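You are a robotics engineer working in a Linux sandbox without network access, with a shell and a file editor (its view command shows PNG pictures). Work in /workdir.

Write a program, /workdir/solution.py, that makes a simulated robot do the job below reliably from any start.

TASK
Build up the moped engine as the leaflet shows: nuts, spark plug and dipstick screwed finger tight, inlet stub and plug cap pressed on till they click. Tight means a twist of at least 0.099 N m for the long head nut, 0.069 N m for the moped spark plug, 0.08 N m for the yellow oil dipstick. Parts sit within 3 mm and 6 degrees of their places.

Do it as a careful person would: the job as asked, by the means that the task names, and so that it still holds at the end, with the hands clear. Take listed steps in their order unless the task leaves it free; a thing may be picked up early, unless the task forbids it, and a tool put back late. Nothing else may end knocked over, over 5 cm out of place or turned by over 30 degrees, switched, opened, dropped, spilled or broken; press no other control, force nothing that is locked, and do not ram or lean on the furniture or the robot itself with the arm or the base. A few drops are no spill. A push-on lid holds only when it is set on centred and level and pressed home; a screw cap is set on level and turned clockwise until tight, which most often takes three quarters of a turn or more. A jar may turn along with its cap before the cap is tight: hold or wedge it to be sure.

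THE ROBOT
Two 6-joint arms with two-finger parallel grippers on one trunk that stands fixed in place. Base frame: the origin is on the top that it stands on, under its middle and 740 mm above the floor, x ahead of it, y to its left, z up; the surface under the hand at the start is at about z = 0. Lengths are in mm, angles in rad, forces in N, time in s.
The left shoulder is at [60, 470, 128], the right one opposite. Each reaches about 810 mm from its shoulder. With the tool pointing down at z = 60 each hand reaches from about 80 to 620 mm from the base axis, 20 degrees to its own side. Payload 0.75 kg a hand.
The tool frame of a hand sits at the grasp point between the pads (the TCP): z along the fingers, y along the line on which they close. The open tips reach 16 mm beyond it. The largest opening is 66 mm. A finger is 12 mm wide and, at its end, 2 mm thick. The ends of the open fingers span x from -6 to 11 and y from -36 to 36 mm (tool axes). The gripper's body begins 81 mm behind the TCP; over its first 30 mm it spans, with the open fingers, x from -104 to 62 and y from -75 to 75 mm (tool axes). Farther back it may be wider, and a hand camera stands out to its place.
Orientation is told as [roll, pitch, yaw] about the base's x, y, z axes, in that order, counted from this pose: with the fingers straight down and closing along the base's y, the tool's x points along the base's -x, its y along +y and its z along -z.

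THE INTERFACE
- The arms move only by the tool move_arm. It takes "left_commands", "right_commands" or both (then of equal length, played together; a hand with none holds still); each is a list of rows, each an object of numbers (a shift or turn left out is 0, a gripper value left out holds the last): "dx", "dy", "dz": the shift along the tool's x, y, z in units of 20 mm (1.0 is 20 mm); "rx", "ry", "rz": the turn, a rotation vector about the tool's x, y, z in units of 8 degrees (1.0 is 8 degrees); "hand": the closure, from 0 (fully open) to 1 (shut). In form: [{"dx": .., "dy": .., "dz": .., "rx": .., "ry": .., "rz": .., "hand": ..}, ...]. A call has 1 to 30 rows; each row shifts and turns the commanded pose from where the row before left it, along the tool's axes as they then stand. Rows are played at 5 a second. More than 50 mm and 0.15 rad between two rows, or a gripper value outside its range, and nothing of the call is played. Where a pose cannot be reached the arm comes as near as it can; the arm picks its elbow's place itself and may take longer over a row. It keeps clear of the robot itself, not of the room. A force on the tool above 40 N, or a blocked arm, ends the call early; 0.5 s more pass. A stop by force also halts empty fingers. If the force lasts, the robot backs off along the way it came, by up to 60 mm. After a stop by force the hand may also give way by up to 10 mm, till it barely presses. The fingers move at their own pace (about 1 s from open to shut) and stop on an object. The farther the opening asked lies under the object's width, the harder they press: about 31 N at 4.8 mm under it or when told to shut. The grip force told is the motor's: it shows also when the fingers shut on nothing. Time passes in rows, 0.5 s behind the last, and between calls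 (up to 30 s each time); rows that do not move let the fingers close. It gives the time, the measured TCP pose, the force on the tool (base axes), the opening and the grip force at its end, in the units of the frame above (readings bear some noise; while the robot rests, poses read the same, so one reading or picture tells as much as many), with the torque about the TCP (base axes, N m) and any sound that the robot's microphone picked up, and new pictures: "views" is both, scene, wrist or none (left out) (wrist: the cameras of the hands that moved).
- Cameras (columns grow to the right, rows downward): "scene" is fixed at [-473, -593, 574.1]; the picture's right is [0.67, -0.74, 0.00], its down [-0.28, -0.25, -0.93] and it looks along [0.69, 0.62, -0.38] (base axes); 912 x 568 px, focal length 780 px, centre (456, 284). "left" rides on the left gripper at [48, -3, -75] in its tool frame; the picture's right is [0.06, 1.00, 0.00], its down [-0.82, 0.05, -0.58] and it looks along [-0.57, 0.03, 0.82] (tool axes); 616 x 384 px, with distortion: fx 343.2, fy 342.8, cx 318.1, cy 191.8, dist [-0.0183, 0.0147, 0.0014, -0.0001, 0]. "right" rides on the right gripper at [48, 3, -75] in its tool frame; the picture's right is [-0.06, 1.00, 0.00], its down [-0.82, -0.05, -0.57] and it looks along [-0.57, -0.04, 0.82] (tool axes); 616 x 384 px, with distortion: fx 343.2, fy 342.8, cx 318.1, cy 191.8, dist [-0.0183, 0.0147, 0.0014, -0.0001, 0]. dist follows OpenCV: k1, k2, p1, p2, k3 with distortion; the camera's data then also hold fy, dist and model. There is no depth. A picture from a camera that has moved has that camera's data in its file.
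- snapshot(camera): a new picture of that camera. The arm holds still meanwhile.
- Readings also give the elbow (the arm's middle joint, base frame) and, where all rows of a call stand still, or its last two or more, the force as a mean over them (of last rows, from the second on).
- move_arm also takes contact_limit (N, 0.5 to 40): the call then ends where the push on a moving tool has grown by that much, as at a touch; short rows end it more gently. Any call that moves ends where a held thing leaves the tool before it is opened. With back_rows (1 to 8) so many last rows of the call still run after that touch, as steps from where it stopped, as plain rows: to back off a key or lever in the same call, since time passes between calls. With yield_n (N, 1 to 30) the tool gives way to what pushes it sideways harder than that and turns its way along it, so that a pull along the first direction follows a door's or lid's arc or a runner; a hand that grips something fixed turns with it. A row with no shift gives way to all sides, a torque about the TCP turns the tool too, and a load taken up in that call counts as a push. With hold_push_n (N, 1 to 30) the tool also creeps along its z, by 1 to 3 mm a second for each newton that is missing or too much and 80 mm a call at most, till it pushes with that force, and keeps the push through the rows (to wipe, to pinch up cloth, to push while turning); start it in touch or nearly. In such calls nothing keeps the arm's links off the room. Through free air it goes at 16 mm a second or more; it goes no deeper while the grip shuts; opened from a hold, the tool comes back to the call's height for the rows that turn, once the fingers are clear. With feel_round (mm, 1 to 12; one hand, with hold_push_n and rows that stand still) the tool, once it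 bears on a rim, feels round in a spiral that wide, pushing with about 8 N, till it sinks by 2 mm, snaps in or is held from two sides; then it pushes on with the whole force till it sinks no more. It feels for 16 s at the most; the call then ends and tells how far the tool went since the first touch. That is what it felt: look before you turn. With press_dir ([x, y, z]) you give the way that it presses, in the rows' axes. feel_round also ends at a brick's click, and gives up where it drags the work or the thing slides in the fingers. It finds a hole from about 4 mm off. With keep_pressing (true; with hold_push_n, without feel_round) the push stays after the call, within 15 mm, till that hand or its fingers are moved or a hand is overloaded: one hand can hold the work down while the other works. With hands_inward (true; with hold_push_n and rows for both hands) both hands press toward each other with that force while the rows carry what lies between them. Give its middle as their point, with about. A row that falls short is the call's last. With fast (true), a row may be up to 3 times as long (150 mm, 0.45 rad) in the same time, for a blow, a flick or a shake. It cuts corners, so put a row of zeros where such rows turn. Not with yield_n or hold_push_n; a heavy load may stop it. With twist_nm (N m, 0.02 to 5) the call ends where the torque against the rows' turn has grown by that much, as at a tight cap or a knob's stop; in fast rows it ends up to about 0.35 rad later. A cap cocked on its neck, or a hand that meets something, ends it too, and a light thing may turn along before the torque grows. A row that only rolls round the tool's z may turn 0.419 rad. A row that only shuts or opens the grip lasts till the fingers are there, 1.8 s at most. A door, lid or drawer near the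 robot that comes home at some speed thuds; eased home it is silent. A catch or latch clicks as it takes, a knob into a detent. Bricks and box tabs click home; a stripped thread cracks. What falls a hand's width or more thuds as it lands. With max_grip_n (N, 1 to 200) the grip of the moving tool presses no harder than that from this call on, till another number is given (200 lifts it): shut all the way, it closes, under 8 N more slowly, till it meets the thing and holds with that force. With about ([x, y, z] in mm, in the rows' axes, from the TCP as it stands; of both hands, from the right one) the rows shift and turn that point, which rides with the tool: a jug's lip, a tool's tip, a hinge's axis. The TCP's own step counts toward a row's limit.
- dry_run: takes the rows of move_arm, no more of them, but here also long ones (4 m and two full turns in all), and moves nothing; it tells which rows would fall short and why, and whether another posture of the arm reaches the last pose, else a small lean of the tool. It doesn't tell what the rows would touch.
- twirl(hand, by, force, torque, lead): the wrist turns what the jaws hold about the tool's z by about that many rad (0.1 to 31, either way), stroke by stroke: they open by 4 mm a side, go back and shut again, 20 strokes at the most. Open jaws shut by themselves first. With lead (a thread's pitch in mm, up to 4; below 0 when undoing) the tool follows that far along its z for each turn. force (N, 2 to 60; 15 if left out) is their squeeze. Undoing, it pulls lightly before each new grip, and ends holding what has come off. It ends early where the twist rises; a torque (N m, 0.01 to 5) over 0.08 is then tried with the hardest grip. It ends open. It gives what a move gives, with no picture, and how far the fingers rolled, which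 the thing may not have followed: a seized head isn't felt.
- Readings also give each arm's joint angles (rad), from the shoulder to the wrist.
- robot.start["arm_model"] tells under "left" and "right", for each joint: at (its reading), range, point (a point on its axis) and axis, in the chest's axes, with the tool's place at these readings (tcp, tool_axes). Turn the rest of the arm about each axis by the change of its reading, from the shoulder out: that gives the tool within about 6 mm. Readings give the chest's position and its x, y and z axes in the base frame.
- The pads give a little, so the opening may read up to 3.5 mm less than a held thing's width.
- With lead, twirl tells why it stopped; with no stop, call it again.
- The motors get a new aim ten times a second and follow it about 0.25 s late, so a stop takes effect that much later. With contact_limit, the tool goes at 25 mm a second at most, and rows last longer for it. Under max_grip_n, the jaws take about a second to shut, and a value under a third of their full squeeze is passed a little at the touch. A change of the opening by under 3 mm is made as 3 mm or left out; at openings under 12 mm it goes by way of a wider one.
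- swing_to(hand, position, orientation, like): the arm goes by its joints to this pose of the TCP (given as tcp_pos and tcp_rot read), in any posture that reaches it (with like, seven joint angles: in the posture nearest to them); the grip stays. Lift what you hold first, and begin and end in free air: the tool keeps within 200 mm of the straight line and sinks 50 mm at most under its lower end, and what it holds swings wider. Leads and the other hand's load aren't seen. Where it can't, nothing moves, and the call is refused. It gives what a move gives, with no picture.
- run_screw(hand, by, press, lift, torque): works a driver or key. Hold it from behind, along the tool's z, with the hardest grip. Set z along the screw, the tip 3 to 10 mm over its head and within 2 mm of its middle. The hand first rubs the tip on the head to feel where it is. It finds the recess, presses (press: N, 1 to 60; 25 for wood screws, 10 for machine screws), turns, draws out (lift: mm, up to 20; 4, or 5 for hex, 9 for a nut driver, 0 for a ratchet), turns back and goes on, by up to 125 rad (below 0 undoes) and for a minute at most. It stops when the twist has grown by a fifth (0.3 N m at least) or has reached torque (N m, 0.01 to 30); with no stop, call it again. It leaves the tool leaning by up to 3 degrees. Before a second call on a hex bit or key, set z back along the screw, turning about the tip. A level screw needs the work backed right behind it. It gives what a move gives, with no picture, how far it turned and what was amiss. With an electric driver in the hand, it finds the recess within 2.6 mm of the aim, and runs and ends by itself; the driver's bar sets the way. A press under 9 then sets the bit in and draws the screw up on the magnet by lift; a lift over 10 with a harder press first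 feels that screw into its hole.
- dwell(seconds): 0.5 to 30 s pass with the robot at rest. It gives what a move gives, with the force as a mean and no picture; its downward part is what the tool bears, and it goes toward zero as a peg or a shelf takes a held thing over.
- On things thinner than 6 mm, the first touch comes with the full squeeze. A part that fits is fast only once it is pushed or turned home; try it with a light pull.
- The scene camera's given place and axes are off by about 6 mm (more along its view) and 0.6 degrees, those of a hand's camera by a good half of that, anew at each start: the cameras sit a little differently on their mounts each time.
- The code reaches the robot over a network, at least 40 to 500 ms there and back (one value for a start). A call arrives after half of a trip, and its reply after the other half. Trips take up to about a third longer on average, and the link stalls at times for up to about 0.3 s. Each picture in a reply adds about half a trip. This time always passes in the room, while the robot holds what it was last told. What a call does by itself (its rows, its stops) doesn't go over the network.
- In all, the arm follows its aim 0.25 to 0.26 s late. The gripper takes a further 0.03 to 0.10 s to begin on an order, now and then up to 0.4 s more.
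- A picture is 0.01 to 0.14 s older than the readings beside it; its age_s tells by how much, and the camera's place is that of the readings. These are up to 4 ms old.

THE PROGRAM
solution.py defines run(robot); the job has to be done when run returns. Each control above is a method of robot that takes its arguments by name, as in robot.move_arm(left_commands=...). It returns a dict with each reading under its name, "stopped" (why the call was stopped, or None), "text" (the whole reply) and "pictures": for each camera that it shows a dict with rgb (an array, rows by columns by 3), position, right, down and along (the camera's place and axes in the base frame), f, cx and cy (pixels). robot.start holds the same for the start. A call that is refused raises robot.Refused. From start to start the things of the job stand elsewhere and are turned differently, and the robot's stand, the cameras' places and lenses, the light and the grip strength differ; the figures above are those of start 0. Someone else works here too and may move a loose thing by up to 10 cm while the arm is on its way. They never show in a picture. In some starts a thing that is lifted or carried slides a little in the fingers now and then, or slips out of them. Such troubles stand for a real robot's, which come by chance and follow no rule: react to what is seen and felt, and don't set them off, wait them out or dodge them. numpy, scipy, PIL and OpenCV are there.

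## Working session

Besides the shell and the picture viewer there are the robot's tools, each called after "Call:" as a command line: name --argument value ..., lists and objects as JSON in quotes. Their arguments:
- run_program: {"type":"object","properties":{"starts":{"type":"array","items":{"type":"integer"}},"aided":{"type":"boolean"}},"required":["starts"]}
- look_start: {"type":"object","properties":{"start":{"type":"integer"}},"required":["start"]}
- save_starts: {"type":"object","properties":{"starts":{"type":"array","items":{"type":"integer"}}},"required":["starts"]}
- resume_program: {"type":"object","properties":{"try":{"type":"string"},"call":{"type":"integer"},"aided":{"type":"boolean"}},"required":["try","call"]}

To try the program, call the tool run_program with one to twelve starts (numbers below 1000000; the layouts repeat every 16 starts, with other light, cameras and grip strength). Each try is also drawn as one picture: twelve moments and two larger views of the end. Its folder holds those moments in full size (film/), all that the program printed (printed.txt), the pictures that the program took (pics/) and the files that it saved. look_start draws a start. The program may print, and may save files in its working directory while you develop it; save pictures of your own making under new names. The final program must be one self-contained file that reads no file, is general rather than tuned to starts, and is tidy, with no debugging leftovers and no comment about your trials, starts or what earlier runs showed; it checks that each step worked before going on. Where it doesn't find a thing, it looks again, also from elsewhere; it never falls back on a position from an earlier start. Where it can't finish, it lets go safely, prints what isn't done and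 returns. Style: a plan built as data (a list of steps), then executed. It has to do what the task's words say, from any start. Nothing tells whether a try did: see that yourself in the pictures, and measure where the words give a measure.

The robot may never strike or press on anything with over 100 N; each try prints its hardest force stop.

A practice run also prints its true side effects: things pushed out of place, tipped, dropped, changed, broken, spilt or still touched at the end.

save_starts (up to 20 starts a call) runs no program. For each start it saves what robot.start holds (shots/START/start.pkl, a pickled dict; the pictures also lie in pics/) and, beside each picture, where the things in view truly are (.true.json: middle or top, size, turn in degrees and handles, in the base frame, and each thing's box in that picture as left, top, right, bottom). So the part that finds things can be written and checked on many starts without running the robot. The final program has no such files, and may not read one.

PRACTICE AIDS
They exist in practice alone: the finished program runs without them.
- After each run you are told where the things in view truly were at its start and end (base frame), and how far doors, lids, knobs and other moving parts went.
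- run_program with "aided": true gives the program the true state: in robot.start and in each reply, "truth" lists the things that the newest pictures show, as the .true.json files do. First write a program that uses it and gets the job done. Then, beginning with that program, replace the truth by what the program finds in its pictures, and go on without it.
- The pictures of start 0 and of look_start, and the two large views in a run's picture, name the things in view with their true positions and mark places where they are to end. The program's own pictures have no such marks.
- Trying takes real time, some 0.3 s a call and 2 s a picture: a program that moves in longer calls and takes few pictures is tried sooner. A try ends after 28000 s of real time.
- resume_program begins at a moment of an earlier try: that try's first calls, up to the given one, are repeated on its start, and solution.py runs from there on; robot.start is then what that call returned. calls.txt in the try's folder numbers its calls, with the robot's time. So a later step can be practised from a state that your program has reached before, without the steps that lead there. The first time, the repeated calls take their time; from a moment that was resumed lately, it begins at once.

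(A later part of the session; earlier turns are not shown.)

```bash
cd /workdir; cat src/30_arm.py src/75_bench.py
```

```text
# -------------------------------------------------------------------- arms

WIDEST = 66.0
TIP = 16.0
PAD = 3.3
TICK = 1.5e-3
WANDER, WANDER_LENGTH = np.repeat([1.0, 3.5e-3], 3), 20.0


class Trouble(Exception):
    """Something did not work out; the step at hand may be tried again."""


def read_pose(reply, hand):
    R = Rotation.from_euler("xyz", reply[hand + "_tcp_rot"]).as_matrix()
    return pose(reply[hand + "_tcp_pos"], R) @ DOWN


def camera_pose(picture):
    return frame(picture["position"], picture["along"], np.asarray(picture["right"]))


def joints_near(hand, T, q):
    """Joint angles for T that lie next to q."""
    q = q.copy()
    for _ in range(5):
        J, error = jacobian(hand, q), gap(forward(hand, q), T)
        J[3:] *= 200
        error[3:] *= 200
        q += np.linalg.solve(J.T @ J + 4 * np.eye(6), J.T @ error)
    return q


class Lag:
    """A Kalman filter for how far the joints stay behind their aims.

    Its state is each joint's sag and friction, and a wander of the whole aim that changes as the aim travels.
    """

    def __init__(self, hand):
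        self.hand = hand
        self.value = np.r_[0, -14, -9, 0, 0, 0, 5, 11, 9, 3.5, 3, 4, np.zeros(6)] * 1e-3
        self.doubt = np.diag(np.r_[[3e-3] * 6, [1.5e-3] * 6, WANDER] ** 2)

    @property
    def friction(self):
        return self.value[6:12]

    def terms(self, q, way):
        """The shoulder's sag grows with the arm's reach."""
        reach = UPPER_ARM[0] * np.cos(q[1]) + UPPER_ARM[2] * np.sin(q[1]) + FOREARM * np.sin(q[1] + q[2])
        return np.c_[np.diag([1, (reach - 110) / 240, 1, 1, 1, 1]), np.diag(way * np.ones(6)), -inv(jacobian(self.hand, q))]

    def lead(self, q, way=0):
        return self.terms(q, way) @ self.value

    def travel(self, distance):
        keep = np.r_[np.ones(12), np.full(6, np.exp(-distance / WANDER_LENGTH))]
        drift = np.array([0.3, 1, 1, 0.3, 0.3, 0.3] + [0.1] * 6) * 1e-4
        self.value *= keep
        self.doubt *= np.outer(keep, keep)
        self.doubt += np.diag(np.r_[drift ** 2 * distance, WANDER ** 2 * (1 - keep[12:] ** 2)])

    def learn(self, q, ahead, moved):
        """Takes note that the joints have moved so far, to q, and that their aims lie so far ahead."""
        strain = (ahead - self.lead(q)) / self.friction
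        slid = (np.abs(strain) > 1) | (np.abs(moved) > 0.7 * TICK) & (strain * np.sign(moved) > 0.2)
        H = self.terms(q, np.sign(strain))[slid]
        gain = self.doubt @ H.T @ inv(H @ self.doubt @ H.T + np.eye(len(H)) * TICK ** 2)
        self.value += gain @ (ahead[slid] - H @ self.value)
        self.value[6:12] = np.clip(self.friction, 1.5e-3, 16e-3)
        self.doubt -= gain @ H @ self.doubt


class Arm:
    """One arm. All poses given to it are true ones; it allows for its joints' offsets, sag and friction."""

    def __init__(self, robot, hand, team):
        self.robot, self.hand, self.team = robot, hand, team
        self.offsets, self.base, self.lag = np.zeros(6), np.eye(4), Lag(hand)
        self.opening, self.view, self.gains = WIDEST, None, np.ones(3, np.float32)
        self.load = self.grip = self.grasped = self.held = None
        self.burden, self.match, self.heard = 0.0, 0.0, ""
        self.read(robot.start)
        self.aim = read_pose(robot.start, hand)
        self.mount = self.told_mount = inv(self.aim) @ camera_pose(robot.start["pictures"][hand])
        self.home = tool_at((270, 400 * SIDE[hand], 290))

    @property
    def other(self):
        return next(arm for arm in self.team.values() if arm is not self)

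    def tool_for(self, q):
        return self.base @ forward(self.hand, q + self.offsets)

    @property
    def tool(self):
        return self.tool_for(self.q)

    def joints(self, T):
        """The joint readings that put the tool at T, or None."""
        q = inverse(self.hand, inv(self.base) @ T)
        if q is None:
            return None
        q = q - self.offsets
        return q if (q > JOINT_LOW).all() and (q < JOINT_HIGH).all() else None

    def read(self, reply):
        q = np.array(reply[self.hand + "_joint angles"])[[0, 1, 3, 4, 5, 6]]
        q[[0, 3, 5]] *= -SIDE[self.hand]
        self.q = joints_near(self.hand, read_pose(reply, self.hand), q)
        self.width = reply[self.hand + "_gripper_width"]
        self.wrench = np.r_[reply[self.hand + "_ft_force"], reply[self.hand + "_wrist_torque"]]
        if self.load:
            self.load.T = self.tool @ self.held

    def call(self, name, **arguments):
        reply = getattr(self.robot, name)(**arguments)
        if name != "snapshot":
            for arm in self.team.values():
                arm.read(reply)
        self.heard += f" {reply.get('heard', '')}".rstrip()
        picture = reply.get("pictures", {}).get(self.hand)
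        if picture is not None:
            self.q = joints_near(self.hand, camera_pose(picture) @ inv(self.told_mount), self.q)
            self.view = View(self, picture)
        return reply

    def preview(self, T):
        """The view that the camera would have with the tool at T, but for its picture."""
        view = copy(self.view)
        view.q, view.width = self.joints(T), round(self.opening)
        view.place()
        return view

    def look(self):
        self.call("snapshot", camera=self.hand)
        return self.view

    def rows(self, steps, look=False, **options):
        """Plays steps, each a change of pose in the tool's axes."""
        rows = [dict(zip(("dx", "dy", "dz", "rx", "ry", "rz", "hand"),
                         map(float, (*step[:3, 3] / 20, *log(step[:3, :3]) / (8 * DEG), 1 - self.opening / WIDEST))))
                for step in steps]
        self.lag.travel(sum(norm(step[:3, 3]) + 100 * norm(log(step[:3, :3])) for step in steps))
        for i in range(0, len(rows), 30):
            views = "wrist" if look and i + 30 >= len(rows) else "none"
            reply = self.call("move_arm", **{self.hand + "_commands": rows[i:i + 30]}, views=views, **options)
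            why, part = reply["stopped"] or "", self.load
            lost = part and self.opening == 0 and ("left the tool" in why or self.width < self.grip.width - 9)
            if lost:
                self.release()
                part.lost = True
            if why:
                self.anchor()
            if lost:
                raise Trouble(f"the {part.kind.name} slipped out of the fingers")
            if why and not ("twist_nm" in options and "torque" in why):
                raise Trouble(f"the {self.hand} arm was {why}")
        return reply

    def play(self, aims, look=False, free=False, **options):
        """Runs through joint aims, one a row; free tells that the tool touches nothing."""
        steps, before = [], self.q
        for q in aims:
            start, way = self.aim, gap(self.aim, forward(self.hand, q))
            n = int(max(norm(way[:3]) / 48, norm(way[3:]) / 0.148)) + 1
            for t in np.arange(1, n + 1) / n:
                T = nudge(start, way * t)
                steps.append(inv(self.aim) @ T)
                self.aim = T
        reply = self.rows(steps, look, **options)
        if free:
            self.lag.learn(self.q, aims[-1] - self.q - self.give(self.q, Z * self.burden), self.q - before)
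        return reply

    def give(self, q, force):
        """How far the joints' aims must lie beyond q for the tool to exert this force."""
        return jacobian(self.hand, q)[:3].T @ force / 1000 / STIFFNESS

    def aim_for(self, q, way=0):
        return q + self.lag.lead(q, way) + self.give(q, Z * self.burden)

    def anchor(self, T=None):
        """Makes the commanded pose a known one again: T as the readings tell it, else where the arm is."""
        T = forward(self.hand, self.aim_for(self.q)) if T is None else T
        angles = Rotation.from_matrix(T[:3, :3] @ DOWN[:3, :3]).as_euler("xyz")
        self.call("swing_to", hand=self.hand, position=T[:3, 3].tolist(), orientation=angles.tolist())
        self.aim = T
        self.lag.travel(WANDER_LENGTH)

    def between(self, A, B, shares):
        """Poses on the way from A to B: the tool goes straight and turns as the joints would turn it."""
        qa, qb = (inverse(self.hand, inv(self.base) @ T) for T in (A, B))
        if qa is None or qb is None:
            raise Trouble("a pose is out of reach")
        return [pose(A[:3, 3] + (B[:3, 3] - A[:3, 3]) * t, (self.base @ forward(self.hand, qa + (qb - qa) * t))[:3, :3])
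                for t in shares]

    def length(self, A, B):
        """The length of that way in mm, with turns counted in."""
        qa, qb = (inverse(self.hand, inv(self.base) @ T) for T in (A, B))
        if qa is None or qb is None:
            raise Trouble("a pose is out of reach")
        turned = max(norm(gap(A, B)[3:]), abs(qb[5] - qa[5]) - abs(qb[0] - qa[0]))
        return max(norm(B[:3, 3] - A[:3, 3]), 300 * turned)

    def go(self, *stops, look=False, pace=1.0, push=None, free=True):
        """Goes through the stops in straight lines, easing in and out of each.

        push is a force that the tool is to exert at the end; free tells that it touches nothing.
        """
        aims, start, q, lag = [], self.tool, self.q, self.lag
        for stop in stops:
            length = self.length(start, stop)
            t = np.linspace(0, 1, int(max(length / 33, np.sqrt(length) / 2.2) / pace) + 2)[1:]
            goals = [inverse(self.hand, inv(self.base) @ T) for T in self.between(start, stop, t * t * (3 - 2 * t))]
            if any(goal is None for goal in goals):
                raise Trouble("the way is out of reach")
            goals = np.array(goals) - self.offsets
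            steps = np.diff(np.r_[[q], goals], axis=0)
            moves = np.abs(steps).sum(0) > TICK
            lag.value[12:] *= np.exp(-length / WANDER_LENGTH)
            aims += [self.aim_for(goal, np.sign(step) * moves) for goal, step in zip(goals, steps)]
            start, q = stop, goals[-1]
        if push is not None:
            aims += [aims[-1] + self.give(q, push) * share for share in (0.33, 0.67, 1)]
        return self.play(aims + aims[-1:], look, free and push is None)

    def miss(self, T):
        """The gap to pose T of the tool's nose: the underside of its load, or else its fingertips."""
        nose = pose(self.held[:3, 3] if self.load else Z * TIP)
        return gap(self.tool @ nose, T @ nose)

    def inch(self, T, look=False, free=True):
        """One small correction toward T. Turning a joint back costs accuracy, so others stand in where they can."""
        weights, q = np.array([1, 1, 0.25, 30, 30, 30]), self.q
        J = jacobian(self.hand, q + self.offsets)
        J[:3] += np.cross(J[3:].T, self.tool[:3, :3] @ (self.held[:3, 3] if self.load else Z * TIP)).T
        aim, error, options = joints_near(self.hand, self.aim, q), self.miss(T) * weights, []
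        middle, levers = self.aim_for(q), norm(J[:3], axis=0) + 100
        for used in product((0, 1), repeat=6):
            A = J * weights[:, None] * used
            change = np.linalg.solve(A.T @ A + 100 * np.eye(6), A.T @ error)
            aims = np.where(used, middle + change + np.sign(change) * self.lag.friction, aim)
            options.append((norm(A @ change - error) ** 2 + 0.05 * norm((aims - aim) * levers), used, aims))
        return self.play([min(options)[2]] * 2, look, free)

    def settle(self, T, within=0.9, tries=3):
        """Corrects the tool's pose until its nose is that near to where it should be."""
        for _ in range(tries):
            if norm(self.miss(T) * (1, 1, 0.2, 20, 20, 20)) < within:
                break
            self.inch(T)

    def roll(self, angle, advance=0.0, off=0.0, **options):
        """Turns the hand clockwise, as it looks, about a line so far off its axis, while it advances along that."""
        count = int(abs(angle) / 0.41) + 1
        step = shift(off, 0, advance / count) @ turn(Z, angle / count) @ shift(-off)
        self.aim = self.aim @ np.linalg.matrix_power(step, count)
        return self.rows([step] * count, **options)

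    def set_fingers(self, opening, force=200, look=False):
        self.opening = float(np.clip(opening, 0, WIDEST))
        return self.rows([np.eye(4)] * 2, look, max_grip_n=force)

    def hold(self, part, grip, held):
        """Takes note that the fingers hold a part, with the pose held in the tool's frame."""
        self.load, self.grip, self.burden, self.match = part, grip, HOLDS[part.kind].weight, 0.0
        self.held = self.grasped = held
        part.T = self.tool @ held

    def release(self):
        self.load, self.burden = None, 0.0


# --------------------------------------------------------------- the bench

# Where each hand looks from at first: x, y, z, and yaw and pitch in degrees.
SURVEY = {
    "left": [(250, 480, 260, 0, 20), (330, 350, 280, -40, -15), (380, 300, 270, -70, 15), (250, 300, 270, 0, 20),
             (140, 320, 250, -50, 15), (130, 200, 260, 0, 25), (140, 130, 250, -65, 20), (250, 130, 280, 0, 20),
             (350, 150, 275, -35, 8), (250, 100, 290, 20, -20), (300, 200, 280, 50, -5), (350, 250, 275, -80, 0)],
    "right": [(250, -330, 250, 0, 20), (420, -300, 230, 0, 20), (330, -250, 260, 50, -15), (380, -180, 255, 60, 10),
              (350, -140, 260, 25, 10), (250, -120, 270, 0, 20), (140, -130, 250, 65, 20), (130, -170, 260, 0, 25),
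              (140, -320, 250, 50, 15), (250, -100, 290, 10, -20), (300, -200, 260, 90, 0), (330, -200, 260, -50, -5)]}
LOOSE = [BARREL, HEAD, BASE_GASKET, HEAD_GASKET, CAP, DIPSTICK, REED, STUB, PLUG, WASHER, NUT]
CREDIBLE = 0.3
LEDGES = (5, 42, 90, 100, 186, 210)


class Bench:
    """The two arms, and what is known of the things before them."""

    def __init__(self, robot):
        self.arms = {}
        for hand in SIDE:
            self.arms[hand] = Arm(robot, hand, self.arms)
        self.things = [Thing(STAND, np.eye(4))]
        self.engine = None

    def add(self, kind, T):
        self.things.append(Thing(kind, T))
        return self.things[-1]

    def others(self, *without):
        return [thing for thing in self.things if thing not in without and not thing.lost]

    def screens(self, arm, *without):
        """What can hide a thing from the arm's camera."""
        return screens_of(self.others(*without)) + arm_shapes(arm.other)

    def space(self, arm, *without):
        """What the arm has to keep clear of."""
        return Space(self.screens(arm, arm.load, *without))

    def travel(self, arm, goal, look=False):
        arm.go(*route(arm, goal, self.space(arm), carried(arm)), look=look)

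    def retire(self, arm):
        if norm(gap(arm.tool, arm.home)[:3]) > 30:
            self.travel(arm, arm.home)

    def survey(self):
        """Looks over the whole bench, calibrates the arms by that, and finds the things."""
        views = []
        for arm in self.arms.values():
            arm.anchor(arm.home)
        for hand, arm in self.arms.items():
            for x, y, z, yaw, pitch in SURVEY[hand]:
                arm.go(tool_at((x, y, z), yaw * DEG, pitch * DEG), look=True)
                views.append(arm.view)
            arm.go(arm.home)
        calibrate(self.arms, views)
        for arm in self.arms.values():
            balance_colours(arm, views)
        self.engine = self.add(ENGINE, find(ENGINE, views, self.things)[0].T)
        self.engine.mounted = True
        self.add(NEXT_JOB, self.engine.T)
        self.add(LEAFLET, find_leaflet(self.engine, views))
        for kind in [BOARD, RACK] + LOOSE:
            count = max(1, sum(step.kind is kind for step in PLAN))
            found = [s.T for s in find(kind, views, self.others(), places=2 * count + 3) if s.merit > 0.8 * CREDIBLE]
            for k in range(count):
                self.add(kind, found[k] if k < len(found) else self.engine.T).lost = k >= len(found)
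        level = levelling([thing for thing in self.others() if thing.kind in (ENGINE, BOARD, RACK, BARREL, HEAD)])
        for arm in self.arms.values():
            arm.base = level @ arm.base
        for thing in self.things[1:]:
            thing.T = level @ thing.T

    def look_from(self, arm, poses, shape, T, without, count=2, probes=None):
        """Takes pictures of a shape at T from those of the tool's poses that show it best and from different sides."""
        probes = apply(T, shape.points[::len(shape.points) // 40 + 1] if probes is None else probes)
        target, screens, space = probes.mean(0), self.screens(arm, arm.load, without), self.space(arm)
        options, views = [], []
        for tool in poses:
            ease = comfort(arm, tool)
            if ease > -2:
                view = arm.preview(tool)
                shown = view.shows(probes, screens).mean()
                if shown > 0.15 and space.clearance(tool, carried(arm)) > 8:
                    options.append((np.log(shown ** 1.5 / norm(view.eye - target)) + ease / 4, view.eye - target, tool))
        while options and len(views) < count:
            def worth(option):
                apart = min([angle_between(option[1], view.eye - target) for view in views] + [0.6])
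                return option[0] + np.log(apart + 0.05) - arm.length(arm.tool, option[2]) / 2500

            tool = options.pop(np.argmax([worth(option) for option in options]))[2]
            try:
                stops = route(arm, tool, space, carried(arm))
            except Trouble:
                continue
            arm.go(*stops, look=True)
            views.append(arm.view)
        return views

    def inspect(self, arm, thing, distances=(140, 200, 280), count=2):
        """Pictures of a thing from near by."""
        self.retire(arm.other)
        poses = []
        for yaw in np.radians(range(0, 360, 30)):
            for pitch in (-15 * DEG, 10 * DEG):
                for distance in distances:
                    ahead = arm.mount[:3, 3] + unit((-0.3, 0, 1)) * (distance + 0.8 * thing.kind.shape.radius)
                    poses.append(tool_at(thing.middle, yaw, pitch) @ pose(-ahead))
        return self.look_from(arm, poses, thing.kind.shape, thing.T, thing, count)

    def sight(self, part, views, radius=None, floors=()):
        """Tells whether the views show a loose part within that radius of where it was, and notes where."""
        kind, screens, (x, y, _) = part.kind, screens_of(self.others(part)), part.middle
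        if not views:
            return False
        area = WORK_AREA if radius is None else ((x - radius, x + radius), (y - radius, y + radius))
        found = find(kind, views, self.others(part), area, 3 if radius else 6, floors)
        found.append(weightiest(kind, [slide(kind.shape, part.T, views, 4, screens)[1]], views, screens))
        found = [sighting for sighting in found if sighting.merit > CREDIBLE]
        if found:
            part.T = at_rest(kind, max(found, key=lambda sighting: sighting.weight).T)
        return bool(found)

    def nearest_arm(self, point):
        return min(self.arms.values(), key=lambda arm: norm(point - SHOULDER[arm.hand]))

    def locate(self, arm, part):
        """Makes sure of where a loose part lies; if it is gone, looks ever farther round."""
        margin = part.kind.shape.radius + 25
        if not part.lost and self.sight(part, self.inspect(arm, part), margin):
            return
        part.lost, last, views = True, part.T, []
        spot = part.middle * (1, 1, 0)
        outlooks = [(self.arms[hand], tool_at((x, y, z), yaw * DEG, pitch * DEG))
                    for hand in SURVEY for x, y, z, yaw, pitch in SURVEY[hand]]
        outlooks.sort(key=lambda outlook: norm(outlook[1][:3, 3] * (1, 1, 0) - spot))
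        for some, radius in ((outlooks[:6], margin + 110), (outlooks[6:14], 300), (outlooks[14:], None)):
            for arm, tool in sorted(some, key=lambda outlook: outlook[0].hand):
                self.retire(arm.other)
                views += self.glance(arm, tool)
            part.T = last
            if self.sight(part, views, radius, LEDGES):
                ledge = [apply(part.T, part.kind.shape.corners)[:, 2].min()]
                if self.sight(part, self.inspect(self.nearest_arm(part.middle), part, count=3), margin, ledge):
                    part.lost = False
                    return
        part.T = last
        raise Trouble(f"the {part.kind.name} is not to be found")

    def glance(self, arm, tool):
        """A picture from that pose, or from above it, if the hand can get there."""
        for tool in (tool, shift(z=40) @ tool):
            if arm.joints(tool) is not None and self.space(arm).clearance(tool, carried(arm)) > 15:
                self.travel(arm, tool, look=True)
                return [arm.view]
        return []
```

```bash
cd /workdir; cat src/70_choice.py src/80_hands.py src/65_grips.py
```

```text
# ------------------------------------------------------ choosing how to move

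HOVER = 8.0
STANDOFF = 32.0


def best_seat(arm, step, engine, held, opening, space):
    """The turn of the step's seat at which this hold suits the arm best, with a score, or None."""
    options = []
    for k in range(step.turns):
        seat = engine.T @ step.seat @ turn(Z, 2 * np.pi * k / step.turns)
        low, high = (seat @ shift(z=height) @ inv(held) for height in (step.drop, step.entry + HOVER + 4))
        score = comfort(arm, low) + comfort(arm, high)
        if score > -np.inf:
            room = space.clearance(shift(z=2) @ low, hand_clouds(round(opening)))
            if room > -2.5:
                options.append((score + min(room, 5) / 3, seat))
    return max(options, key=lambda option: option[0], default=None)


def mounting_grips(arm, step, engine, space):
    """The grips with which the arm can mount the step's part."""
    def fits(grip):
        return best_seat(arm, step, engine, inv(grip.T), min(grip.width + 8, WIDEST), space) is not None

    grips = top_grips(step.kind)
    return grips * fits(grips[0]) if step.turns > 4 else list(filter(fits, grips))


def meeting(giver, taker, kind, held, width, grips, space, tries=400):
    """Where in the air the taker can take over the part: its pose, the end taken and one of the grips; or None."""
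    giving = inv(held)
    hand = Space([(hand_shape(round(width)), giving), (hand_shape(round(width + 10)), giving @ shift(z=-10))], table=False)
    grips = [(min(hand.clearance(end @ grip.T @ shift(z=-back), hand_clouds(round(grip.width + 12))) for back in (0, 25)), end, grip)
             for end in ends_of(kind, np.eye(4)) for grip in grips
             if grip.T[:3, 2] @ end[:3, :3].T @ giving[:3, 2] < 0.5]
    grips = sorted((option for option in grips if option[0] > 1), key=lambda option: -option[0])[:8]
    random, options = np.random.default_rng(0), []
    for k in range(tries * bool(grips)):
        room, end, grip = grips[k % len(grips)]
        taking = end @ grip.T
        between = frame(taking[:3, 3], giving[:3, 2] - taking[:3, 2], giving[:3, 2] + taking[:3, 2] + giving[:3, 0] / 50)
        place = frame(random.uniform((150, -120, 170), (300, 120, 360)), Y * SIDE[taker.hand], -Z)
        T = nudge(place, random.normal(0, (0, 0, 0, 0.3, 0.45, 0.5))) @ inv(between)
        score = comfort(giver, T @ giving) + comfort(taker, T @ taking)
        if score > -np.inf:
            options.append((score + comfort(taker, T @ taking @ shift(z=-45)) + min(room, 4) / 4 - T[2, 3] / 500, T, end, grip))
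    for score, T, end, grip in sorted(options, key=lambda option: -option[0])[:20]:
        tools = (T @ giving, T @ giving @ shift(z=-50), T @ end @ grip.T, T @ end @ grip.T @ shift(z=-45))
        if score > -5 and all(space.clearance(tool, hand_clouds(30)) > 20 for tool in tools):
            return T, end, grip
    return None


def parking(arm, picked, space):
    """A pose on the table, in reach of both arms, at which the arm can leave its load much as it was picked."""
    axis = picked[:3, 2]
    tilt = angle_between(axis, Z)
    lying = pose(R=picked[:3, :3]) if abs(axis[2]) > 0.9999 else \
        turn(np.cross(Z, axis), np.round(tilt / (np.pi / 2)) * np.pi / 2 - tilt) @ pose(R=picked[:3, :3])
    shape = arm.load.kind.shape
    lowest = min(apply(lying, shape.corners)[:, 2].min(), apply(lying @ inv(arm.held), Z * (TIP + 1.5))[2])
    lying = pose(-apply(lying, shape.middle) * (1, 1, 0) - Z * lowest) @ lying
    spots = [(min(space.free_round(x, y), 70) / 12 + sum(comfort(a, tool_at((x, y, 40))) for a in arm.team.values())
              - norm((x - 160, y + 30 * SIDE[arm.hand])) / 100, x, y) for x in range(80, 330, 12) for y in range(-120, 121, 12)]
    for _, x, y in sorted(spots, reverse=True)[:30]:
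        options = []
        for yaw in np.radians(range(0, 360, 30)):
            T = shift(x, y) @ turn(Z, yaw) @ lying
            tool = T @ inv(arm.held)
            score = comfort(arm, tool) + comfort(arm, shift(z=STANDOFF) @ tool)
            if score > -np.inf and space.clearance(shift(z=8) @ tool, hand_clouds(round(arm.width + 12))) > 4:
                options.append((score, T))
        if options:
            return max(options, key=lambda option: option[0])[1]
    raise Trouble("there is no room to put a part down")


def best_pick(part, final, space, bare):
    """The score, arm, grip, opening and pose of the part with which it gets to its seat most surely.

    final gives each arm's mounting grips; space holds all but the part, and bare only what is mounted.
    Best is a grip that can mount the part; next come a part that is left upright or handed over to be taken
    again, and last one that is laid aside as it is.
    """
    kind, holds, options, best = part.kind, HOLDS[part.kind], [], (-np.inf,)
    own = Space([(kind.shape, np.eye(4))], table=False)
    for T in ends_of(kind, part.T):
        for grip in [*top_grips(kind), *other_grips(kind, T)]:
            tool = T @ grip.T
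            for arm in final if tool[2, 2] < -0.6 else ():
                ease = comfort(arm, tool) - 4 * (1 + tool[2, 2]) - 6 * tool[2, 1] ** 2
                if grip.waist is holds.top:
                    ease -= 0 if grip in final[arm] else 3 if holds.stands else 20
                else:
                    ease -= 4 if final[arm.other] and grip.waist in holds.low else 10
                if ease > -np.inf:
                    options.append((ease, arm, T, grip))
    for ease, arm, T, deepest in sorted(options, key=lambda option: -option[0]):
        if ease < best[0]:
            break
        top = deepest.waist is holds.top
        grip = next((grip for grip in deepest.shallower()
                     if space.clearance(T @ grip.T @ shift(z=-4.5 * top), hand_clouds(round(grip.width + 4))) > 0.3
                     and (top or own.clearance(grip.T, hand_clouds(round(grip.width + 2))) > -0.3)), None)
        if grip:
            room, opening = widest_room(space, T @ grip.T @ shift(z=-4 - 4 * top), grip.width)
            before = T @ grip.T @ shift(z=-STANDOFF)
            score = ease + comfort(arm, before) - max(4 - room, 0) ** 2 / 3 - max(5.5 - grip.depth, 0) / 2 * (not top)
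            if grip.waist.z < 0 and space.clearance(T @ grip.T, hand_clouds(round(grip.width))) < 2:
                score -= 2
            if score > best[0] and space.clearance(before, hand_clouds(opening)) > 1:
                if final[arm.other] and grip.waist in holds.low and \
                        not meeting(arm, arm.other, kind, inv(grip.T), grip.width, final[arm.other], bare, 100):
                    score -= 6
                if score > best[0]:
                    best = score, arm, grip, opening, T
    return best if len(best) > 1 else None


# --------------------------------------------------- taking and passing parts

def refit_held(arm):
    """Finds from the arm's last picture how its load sits in the fingers, and tells how well that fits."""
    kind, pivot, view = arm.load.kind, pose(arm.grip.at), arm.view.in_hand()
    axes = frame(Z, Y, arm.grasped[:3, 2])[:3, [1, 2, 0]]
    spread = np.array([1.5, 0.8, 0.4, 0.008, 0.012, 0.2 if kind.turns == 6 else 0.02])

    def best_fit(starts, doubt=1):
        return max((fit(kind.shape, T, [view], spread * doubt, 5.0, axes=axes, pivot=arm.grip.at)[:2] for T in starts), key=lambda r: r[1])

    T, quality = best_fit(arm.grasped @ turn(Z, spin * DEG) for spin in ((0, 20, 40) if kind.turns == 6 else (0,)))
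    if quality < max(0.85 * arm.match, 0.45):
        starts = [nudge(T @ pivot, np.array([x, 0, z, 0, tilt, 0])) @ inv(pivot)
                  for x in (-4, 0, 4) for z in (-4, 0, 4) for tilt in (-0.5, -0.25, 0, 0.25, 0.5)]
        slid, better = best_fit(starts, (1.5, 1, 5, 2, 10, 2))
        if better > quality + 0.07:
            T, quality = slid, better
            arm.grasped = T
    if kind.turns == 6:
        T = T @ turn(Z, -round(yaw_of(inv(arm.grasped) @ T) * 3 / np.pi) * np.pi / 3)
    arm.held, arm.load.T, arm.match = T, arm.tool @ T, quality
    return quality


def close_on(arm, part, T, grip):
    """Goes in to a part at pose T, shuts the fingers on it, and gives its pose in the hand."""
    goal = T @ grip.T
    arm.go(goal @ shift(z=-grip.depth - 10))
    arm.settle(goal @ shift(z=-grip.depth - 10), 1.2)
    arm.go(goal, free=False)
    opening, on_table = arm.opening, apply(goal, Z * TIP)[2] < -1
    if apply(inv(goal), arm.tool[:3, 3])[2] > -4 - 3 * (grip.waist.z < 0):
        arm.set_fingers(0, HOLDS[part.kind].squeeze)
        if grip.width - 7 < arm.width < grip.width + 2.5:
            pivot, planned = pose(grip.at), inv(grip.T)
            off = gap(planned @ pivot, inv(arm.tool) @ T @ pivot) * (1, 0, 1, 0, 1, 0)
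            if on_table and grip.waist.z < 0:
                off[2] = -grip.waist.z
            return nudge(planned @ pivot, off) @ inv(pivot)
        arm.set_fingers(opening)
    arm.go(goal @ shift(z=-STANDOFF), free=False)
    raise Trouble(f"the fingers missed the {part.kind.name}")


def let_go(arm, back=STANDOFF, margin=5):
    """Opens the fingers a little and draws them off the load."""
    tool = arm.tool
    arm.release()
    arm.set_fingers(max(arm.width, arm.grip.width) + 2 * margin)
    arm.go(tool @ shift(z=-back), free=False)


def last_look(bench, arm, part, T, grip, spread):
    """Goes to where the hand sets in for a grip on a part at T, and gives the part's pose as seen from there."""
    bench.travel(arm, T @ grip.T @ shift(z=-STANDOFF), look=True)
    screens = bench.screens(arm, part)
    seen, quality, _ = fit(part.kind.shape, T, [arm.view], spread, 5.0, screens)
    if quality < CREDIBLE:
        raise Trouble(f"the {part.kind.name} is not where it was")
    return spun_like(part.kind, seen, T)


def take(bench, arm, part, grip, opening):
    """Picks up a loose part."""
    bench.retire(arm.other)
    arm.set_fingers(opening)
    part.T = at_rest(part.kind, last_look(bench, arm, part, part.T, grip, (1.5, 1.5, 0.5, 0.02, 0.02, 0.04)))
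    part.picked = part.T
    arm.hold(part, grip, close_on(arm, part, part.T, grip))
    arm.go(arm.tool @ shift(z=-STANDOFF), look=True, free=False)
    refit_held(arm)


def hand_over(bench, giver, T, end, grip):
    """Passes the giver's load, held up at pose T, to the other hand."""
    taker, part = giver.other, giver.load
    bench.travel(giver, T @ inv(giver.held), look=True)
    refit_held(giver)
    taker.set_fingers(grip.width + 12)
    seen = last_look(bench, taker, part, part.T @ end, grip, (1, 1, 1, 0.03, 0.03, 0.03))
    held = close_on(taker, part, seen, grip)
    let_go(giver, back=50)
    taker.hold(part, grip, held)
    bench.retire(giver)
    taker.look()
    refit_held(taker)


def park(bench, arm):
    """Leaves the arm's load on the table where both arms can get at it."""
    part = arm.load
    goal = parking(arm, part.picked, bench.space(arm)) @ inv(arm.held)
    bench.travel(arm, shift(z=12) @ goal)
    arm.go(shift(z=-0.5) @ goal, pace=0.6, free=False)
    let_go(arm)
    part.T = at_rest(part.kind, part.T)


def bare_space(bench):
    return Space(screens_of(thing for thing in bench.things if thing.mounted or thing.kind in (LEAFLET, STAND)))


def final_grips(bench, step):
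    return {arm: mounting_grips(arm, step, bench.engine, bare_space(bench)) for arm in bench.arms.values()}


def pick_for(bench, part, final):
    return None if part.lost else best_pick(part, final, Space(screens_of(bench.others(part))), bare_space(bench))


def choose_part(bench, step):
    """The loose part of the step's kind that is best to get at."""
    parts, final = [thing for thing in bench.things if thing.kind is step.kind and not thing.mounted], final_grips(bench, step)
    return parts[0] if len(parts) == 1 else max(parts, key=lambda part: (pick_for(bench, part, final) or [-np.inf])[0])


def fetch(bench, part, final):
    """Finds a loose part and picks it up; gives the arm that has it."""
    pick = pick_for(bench, part, final)
    bench.locate(pick[1] if pick else bench.nearest_arm(part.middle), part)
    pick = pick_for(bench, part, final)
    if pick is None:
        raise Trouble(f"no hand can get at the {part.kind.name}")
    _, arm, grip, opening, part.T = pick
    take(bench, arm, part, grip, opening)
    return arm


def bring(bench, step, part):
    """Gets the part into a hand that can mount it, and gives that arm."""
    final = final_grips(bench, step)
    for _ in range(5):
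        arm = next((arm for arm in bench.arms.values() if arm.load), None) or fetch(bench, part, final)
        if arm.grip in final[arm]:
            return arm
        place = arm.grip.waist in HOLDS[step.kind].low and \
            meeting(arm, arm.other, step.kind, arm.held, arm.grip.width, final[arm.other], Space(screens_of(bench.others(part))))
        if place:
            hand_over(bench, arm, *place)
        else:
            park(bench, arm)
    raise Trouble(f"the {step.kind.name} does not get into the right hand")


# ------------------------------------------------------------------- grips

class Waist:
    """A level z of a part at which the fingers can close on a certain width.

    headings are those, in degrees, along which they can close (None: any), or with lengthwise they close along
    the part's axis. out is how far the place lies off that axis, and off where it is to lie along the tool's x.
    """

    def __init__(self, z, width, headings=None, out=0.0, off=PAD, lengthwise=False):
        self.z, self.width, self.out, self.off = z, width, out, off
        self.round, self.lengthwise = headings is None, lengthwise
        self.angles = np.radians(range(0, 180, 15) if self.round else headings)


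class Holds:
    """How a kind of part is held: with the fingertips down to the waist top to mount it, at a low waist to
    hand it over, and at a spare one to get it out of a corner.

    stands tells that it can be left upright on the table. squeeze and weight are in N.
    """

    def __init__(self, top, low=(), spare=(), stands=True, squeeze=200, weight=0.0):
        self.top, self.low, self.waists = top, low, [*low, *spare]
        self.stands, self.squeeze, self.weight = stands, squeeze, weight


HOLDS = {
    REED: Holds(Waist(33, 25.8), [Waist(18, 27, [0]), Waist(22, 19, [90])], [Waist(38, 25.8)]),
    STUB: Holds(Waist(17, 36), [Waist(6, 36)], [Waist(25, 36), Waist(16, 31.7, lengthwise=True)], squeeze=8),
    DIPSTICK: Holds(Waist(34, 11.4, [90], off=0), [Waist(20, 14.2), Waist(24, 14.2)],
                    [Waist(30, 27.4), Waist(41, 11.4, [90]), Waist(41, 23.4, [0]), Waist(12, 5.6)], stands=False),
    BASE_GASKET: Holds(Waist(-3, 61, [0, 90]), squeeze=6),
    HEAD_GASKET: Holds(Waist(-3, 61, [0, 90]), squeeze=6),
    BARREL: Holds(Waist(52, 22.4, [0, 90, 180, 270], out=34.8), weight=2.0),
    HEAD: Holds(Waist(18, 30.8, [90]), weight=1.0),
    WASHER: Holds(Waist(-3, 16.8)),
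    NUT: Holds(Waist(15, 14, [30, 90, 150], off=0), [Waist(4, 14.5)], [Waist(13.5, 14.5), Waist(13.5, 26.6, lengthwise=True)]),
    PLUG: Holds(Waist(40, 11.6, off=0), [Waist(22, 22)], [Waist(42, 11.6)]),
    CAP: Holds(Waist(24, 19), [Waist(9, 19)],
               [Waist(22, 19), Waist(33, 19), Waist(46, 11.6), Waist(25.8, 51.7, lengthwise=True)]),
}


class Grip:
    """A hold at a waist of a part, with the fingertips depth beyond the point at; T is the tool in the part's frame."""

    def __init__(self, waist, at, approach, closing, depth):
        self.waist, self.width, self.at, self.depth = waist, waist.width, at, depth
        across = np.cross(closing, approach)
        self.T = pose(at - waist.off * across - (TIP - depth) * approach, np.c_[across, closing, approach])

    def shallower(self):
        """This grip, and the same with the fingertips ever less deep."""
        yield self
        for depth in (7, 5.5, 4, 3):
            if depth < self.depth and self.depth > 4:
                yield Grip(self.waist, self.at, self.T[:3, 2], self.T[:3, 1], depth)


@lru_cache(maxsize=None)
def top_grips(kind):
    waist = HOLDS[kind].top
    return [Grip(waist, Z * (waist.z + 4) + waist.out * heading(a), -Z, side * heading(a), 4)
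            for a in waist.angles for side in (1, -1)]


def other_grips(kind, T):
    """The grips at other waists that come down on a part at pose T."""
    up = T[2, :3]
    for waist in HOLDS[kind].waists:
        for closing in [Z] if waist.lengthwise else map(heading, waist.angles + np.arctan2(-up[0], up[1]) * waist.round):
            if abs(up @ closing) < 0.52:
                down = -unit(up - (up @ closing) * closing)
                for lean in np.radians(range(-48, 49, 12)):
                    approach = exp(closing * lean) @ down
                    yield from (Grip(waist, Z * waist.z, approach, side * closing, 9) for side in (1, -1))


def ends_of(kind, T):
    """The pose of a part, and for one whose ends are alike also that with its ends changed over."""
    return [T, T @ shift(z=27) @ turn(X, np.pi)] if kind is NUT else [T]


def spun_like(kind, T, like):
    """T turned about its own z to lie as like does, where that makes next to no difference to the part."""
    return frame(T[:3, 3], T[:3, 2], like[:3, 0]) if kind.turns in (0, 6) else T


def at_rest(kind, T):
    """T set level, and down on what it lies on, where it is off by no more than an error of measurement."""
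    if angle_between(T[:3, 2], Z) < (12 if kind is WASHER else 5) * DEG:
        T = frame(apply(T, kind.shape.middle), Z, T[:3, 0]) @ pose(-kind.shape.middle)
    lowest = apply(T, kind.shape.corners)[:, 2].min()
    floor = min(kind.floors, key=lambda z: abs(z - lowest))
    return shift(z=floor - lowest if abs(floor - lowest) < 2 or lowest < 0 else 0) @ T


def comfort(arm, T):
    """How well the arm reaches T: at most 0, and minus infinity if it does not."""
    q = arm.joints(T)
    if q is None:
        return -np.inf
    cramped = np.maximum(0.45 - np.minimum(q - JOINT_LOW, JOINT_HIGH - q), 0)
    return -8 * (cramped ** 2).sum() - 0.05 * q[5] ** 2 - 0.3 * q[3] ** 2


def widest_room(space, T, width):
    """The room that fingers about to close on this width have on both their sides, and the opening for it."""
    return max((min(margin, space.clearance(T, hand_clouds(opening))), opening)
               for margin in (6, 4, 2.5) for opening in [min(round(width + 2 * margin), round(WIDEST))])
```

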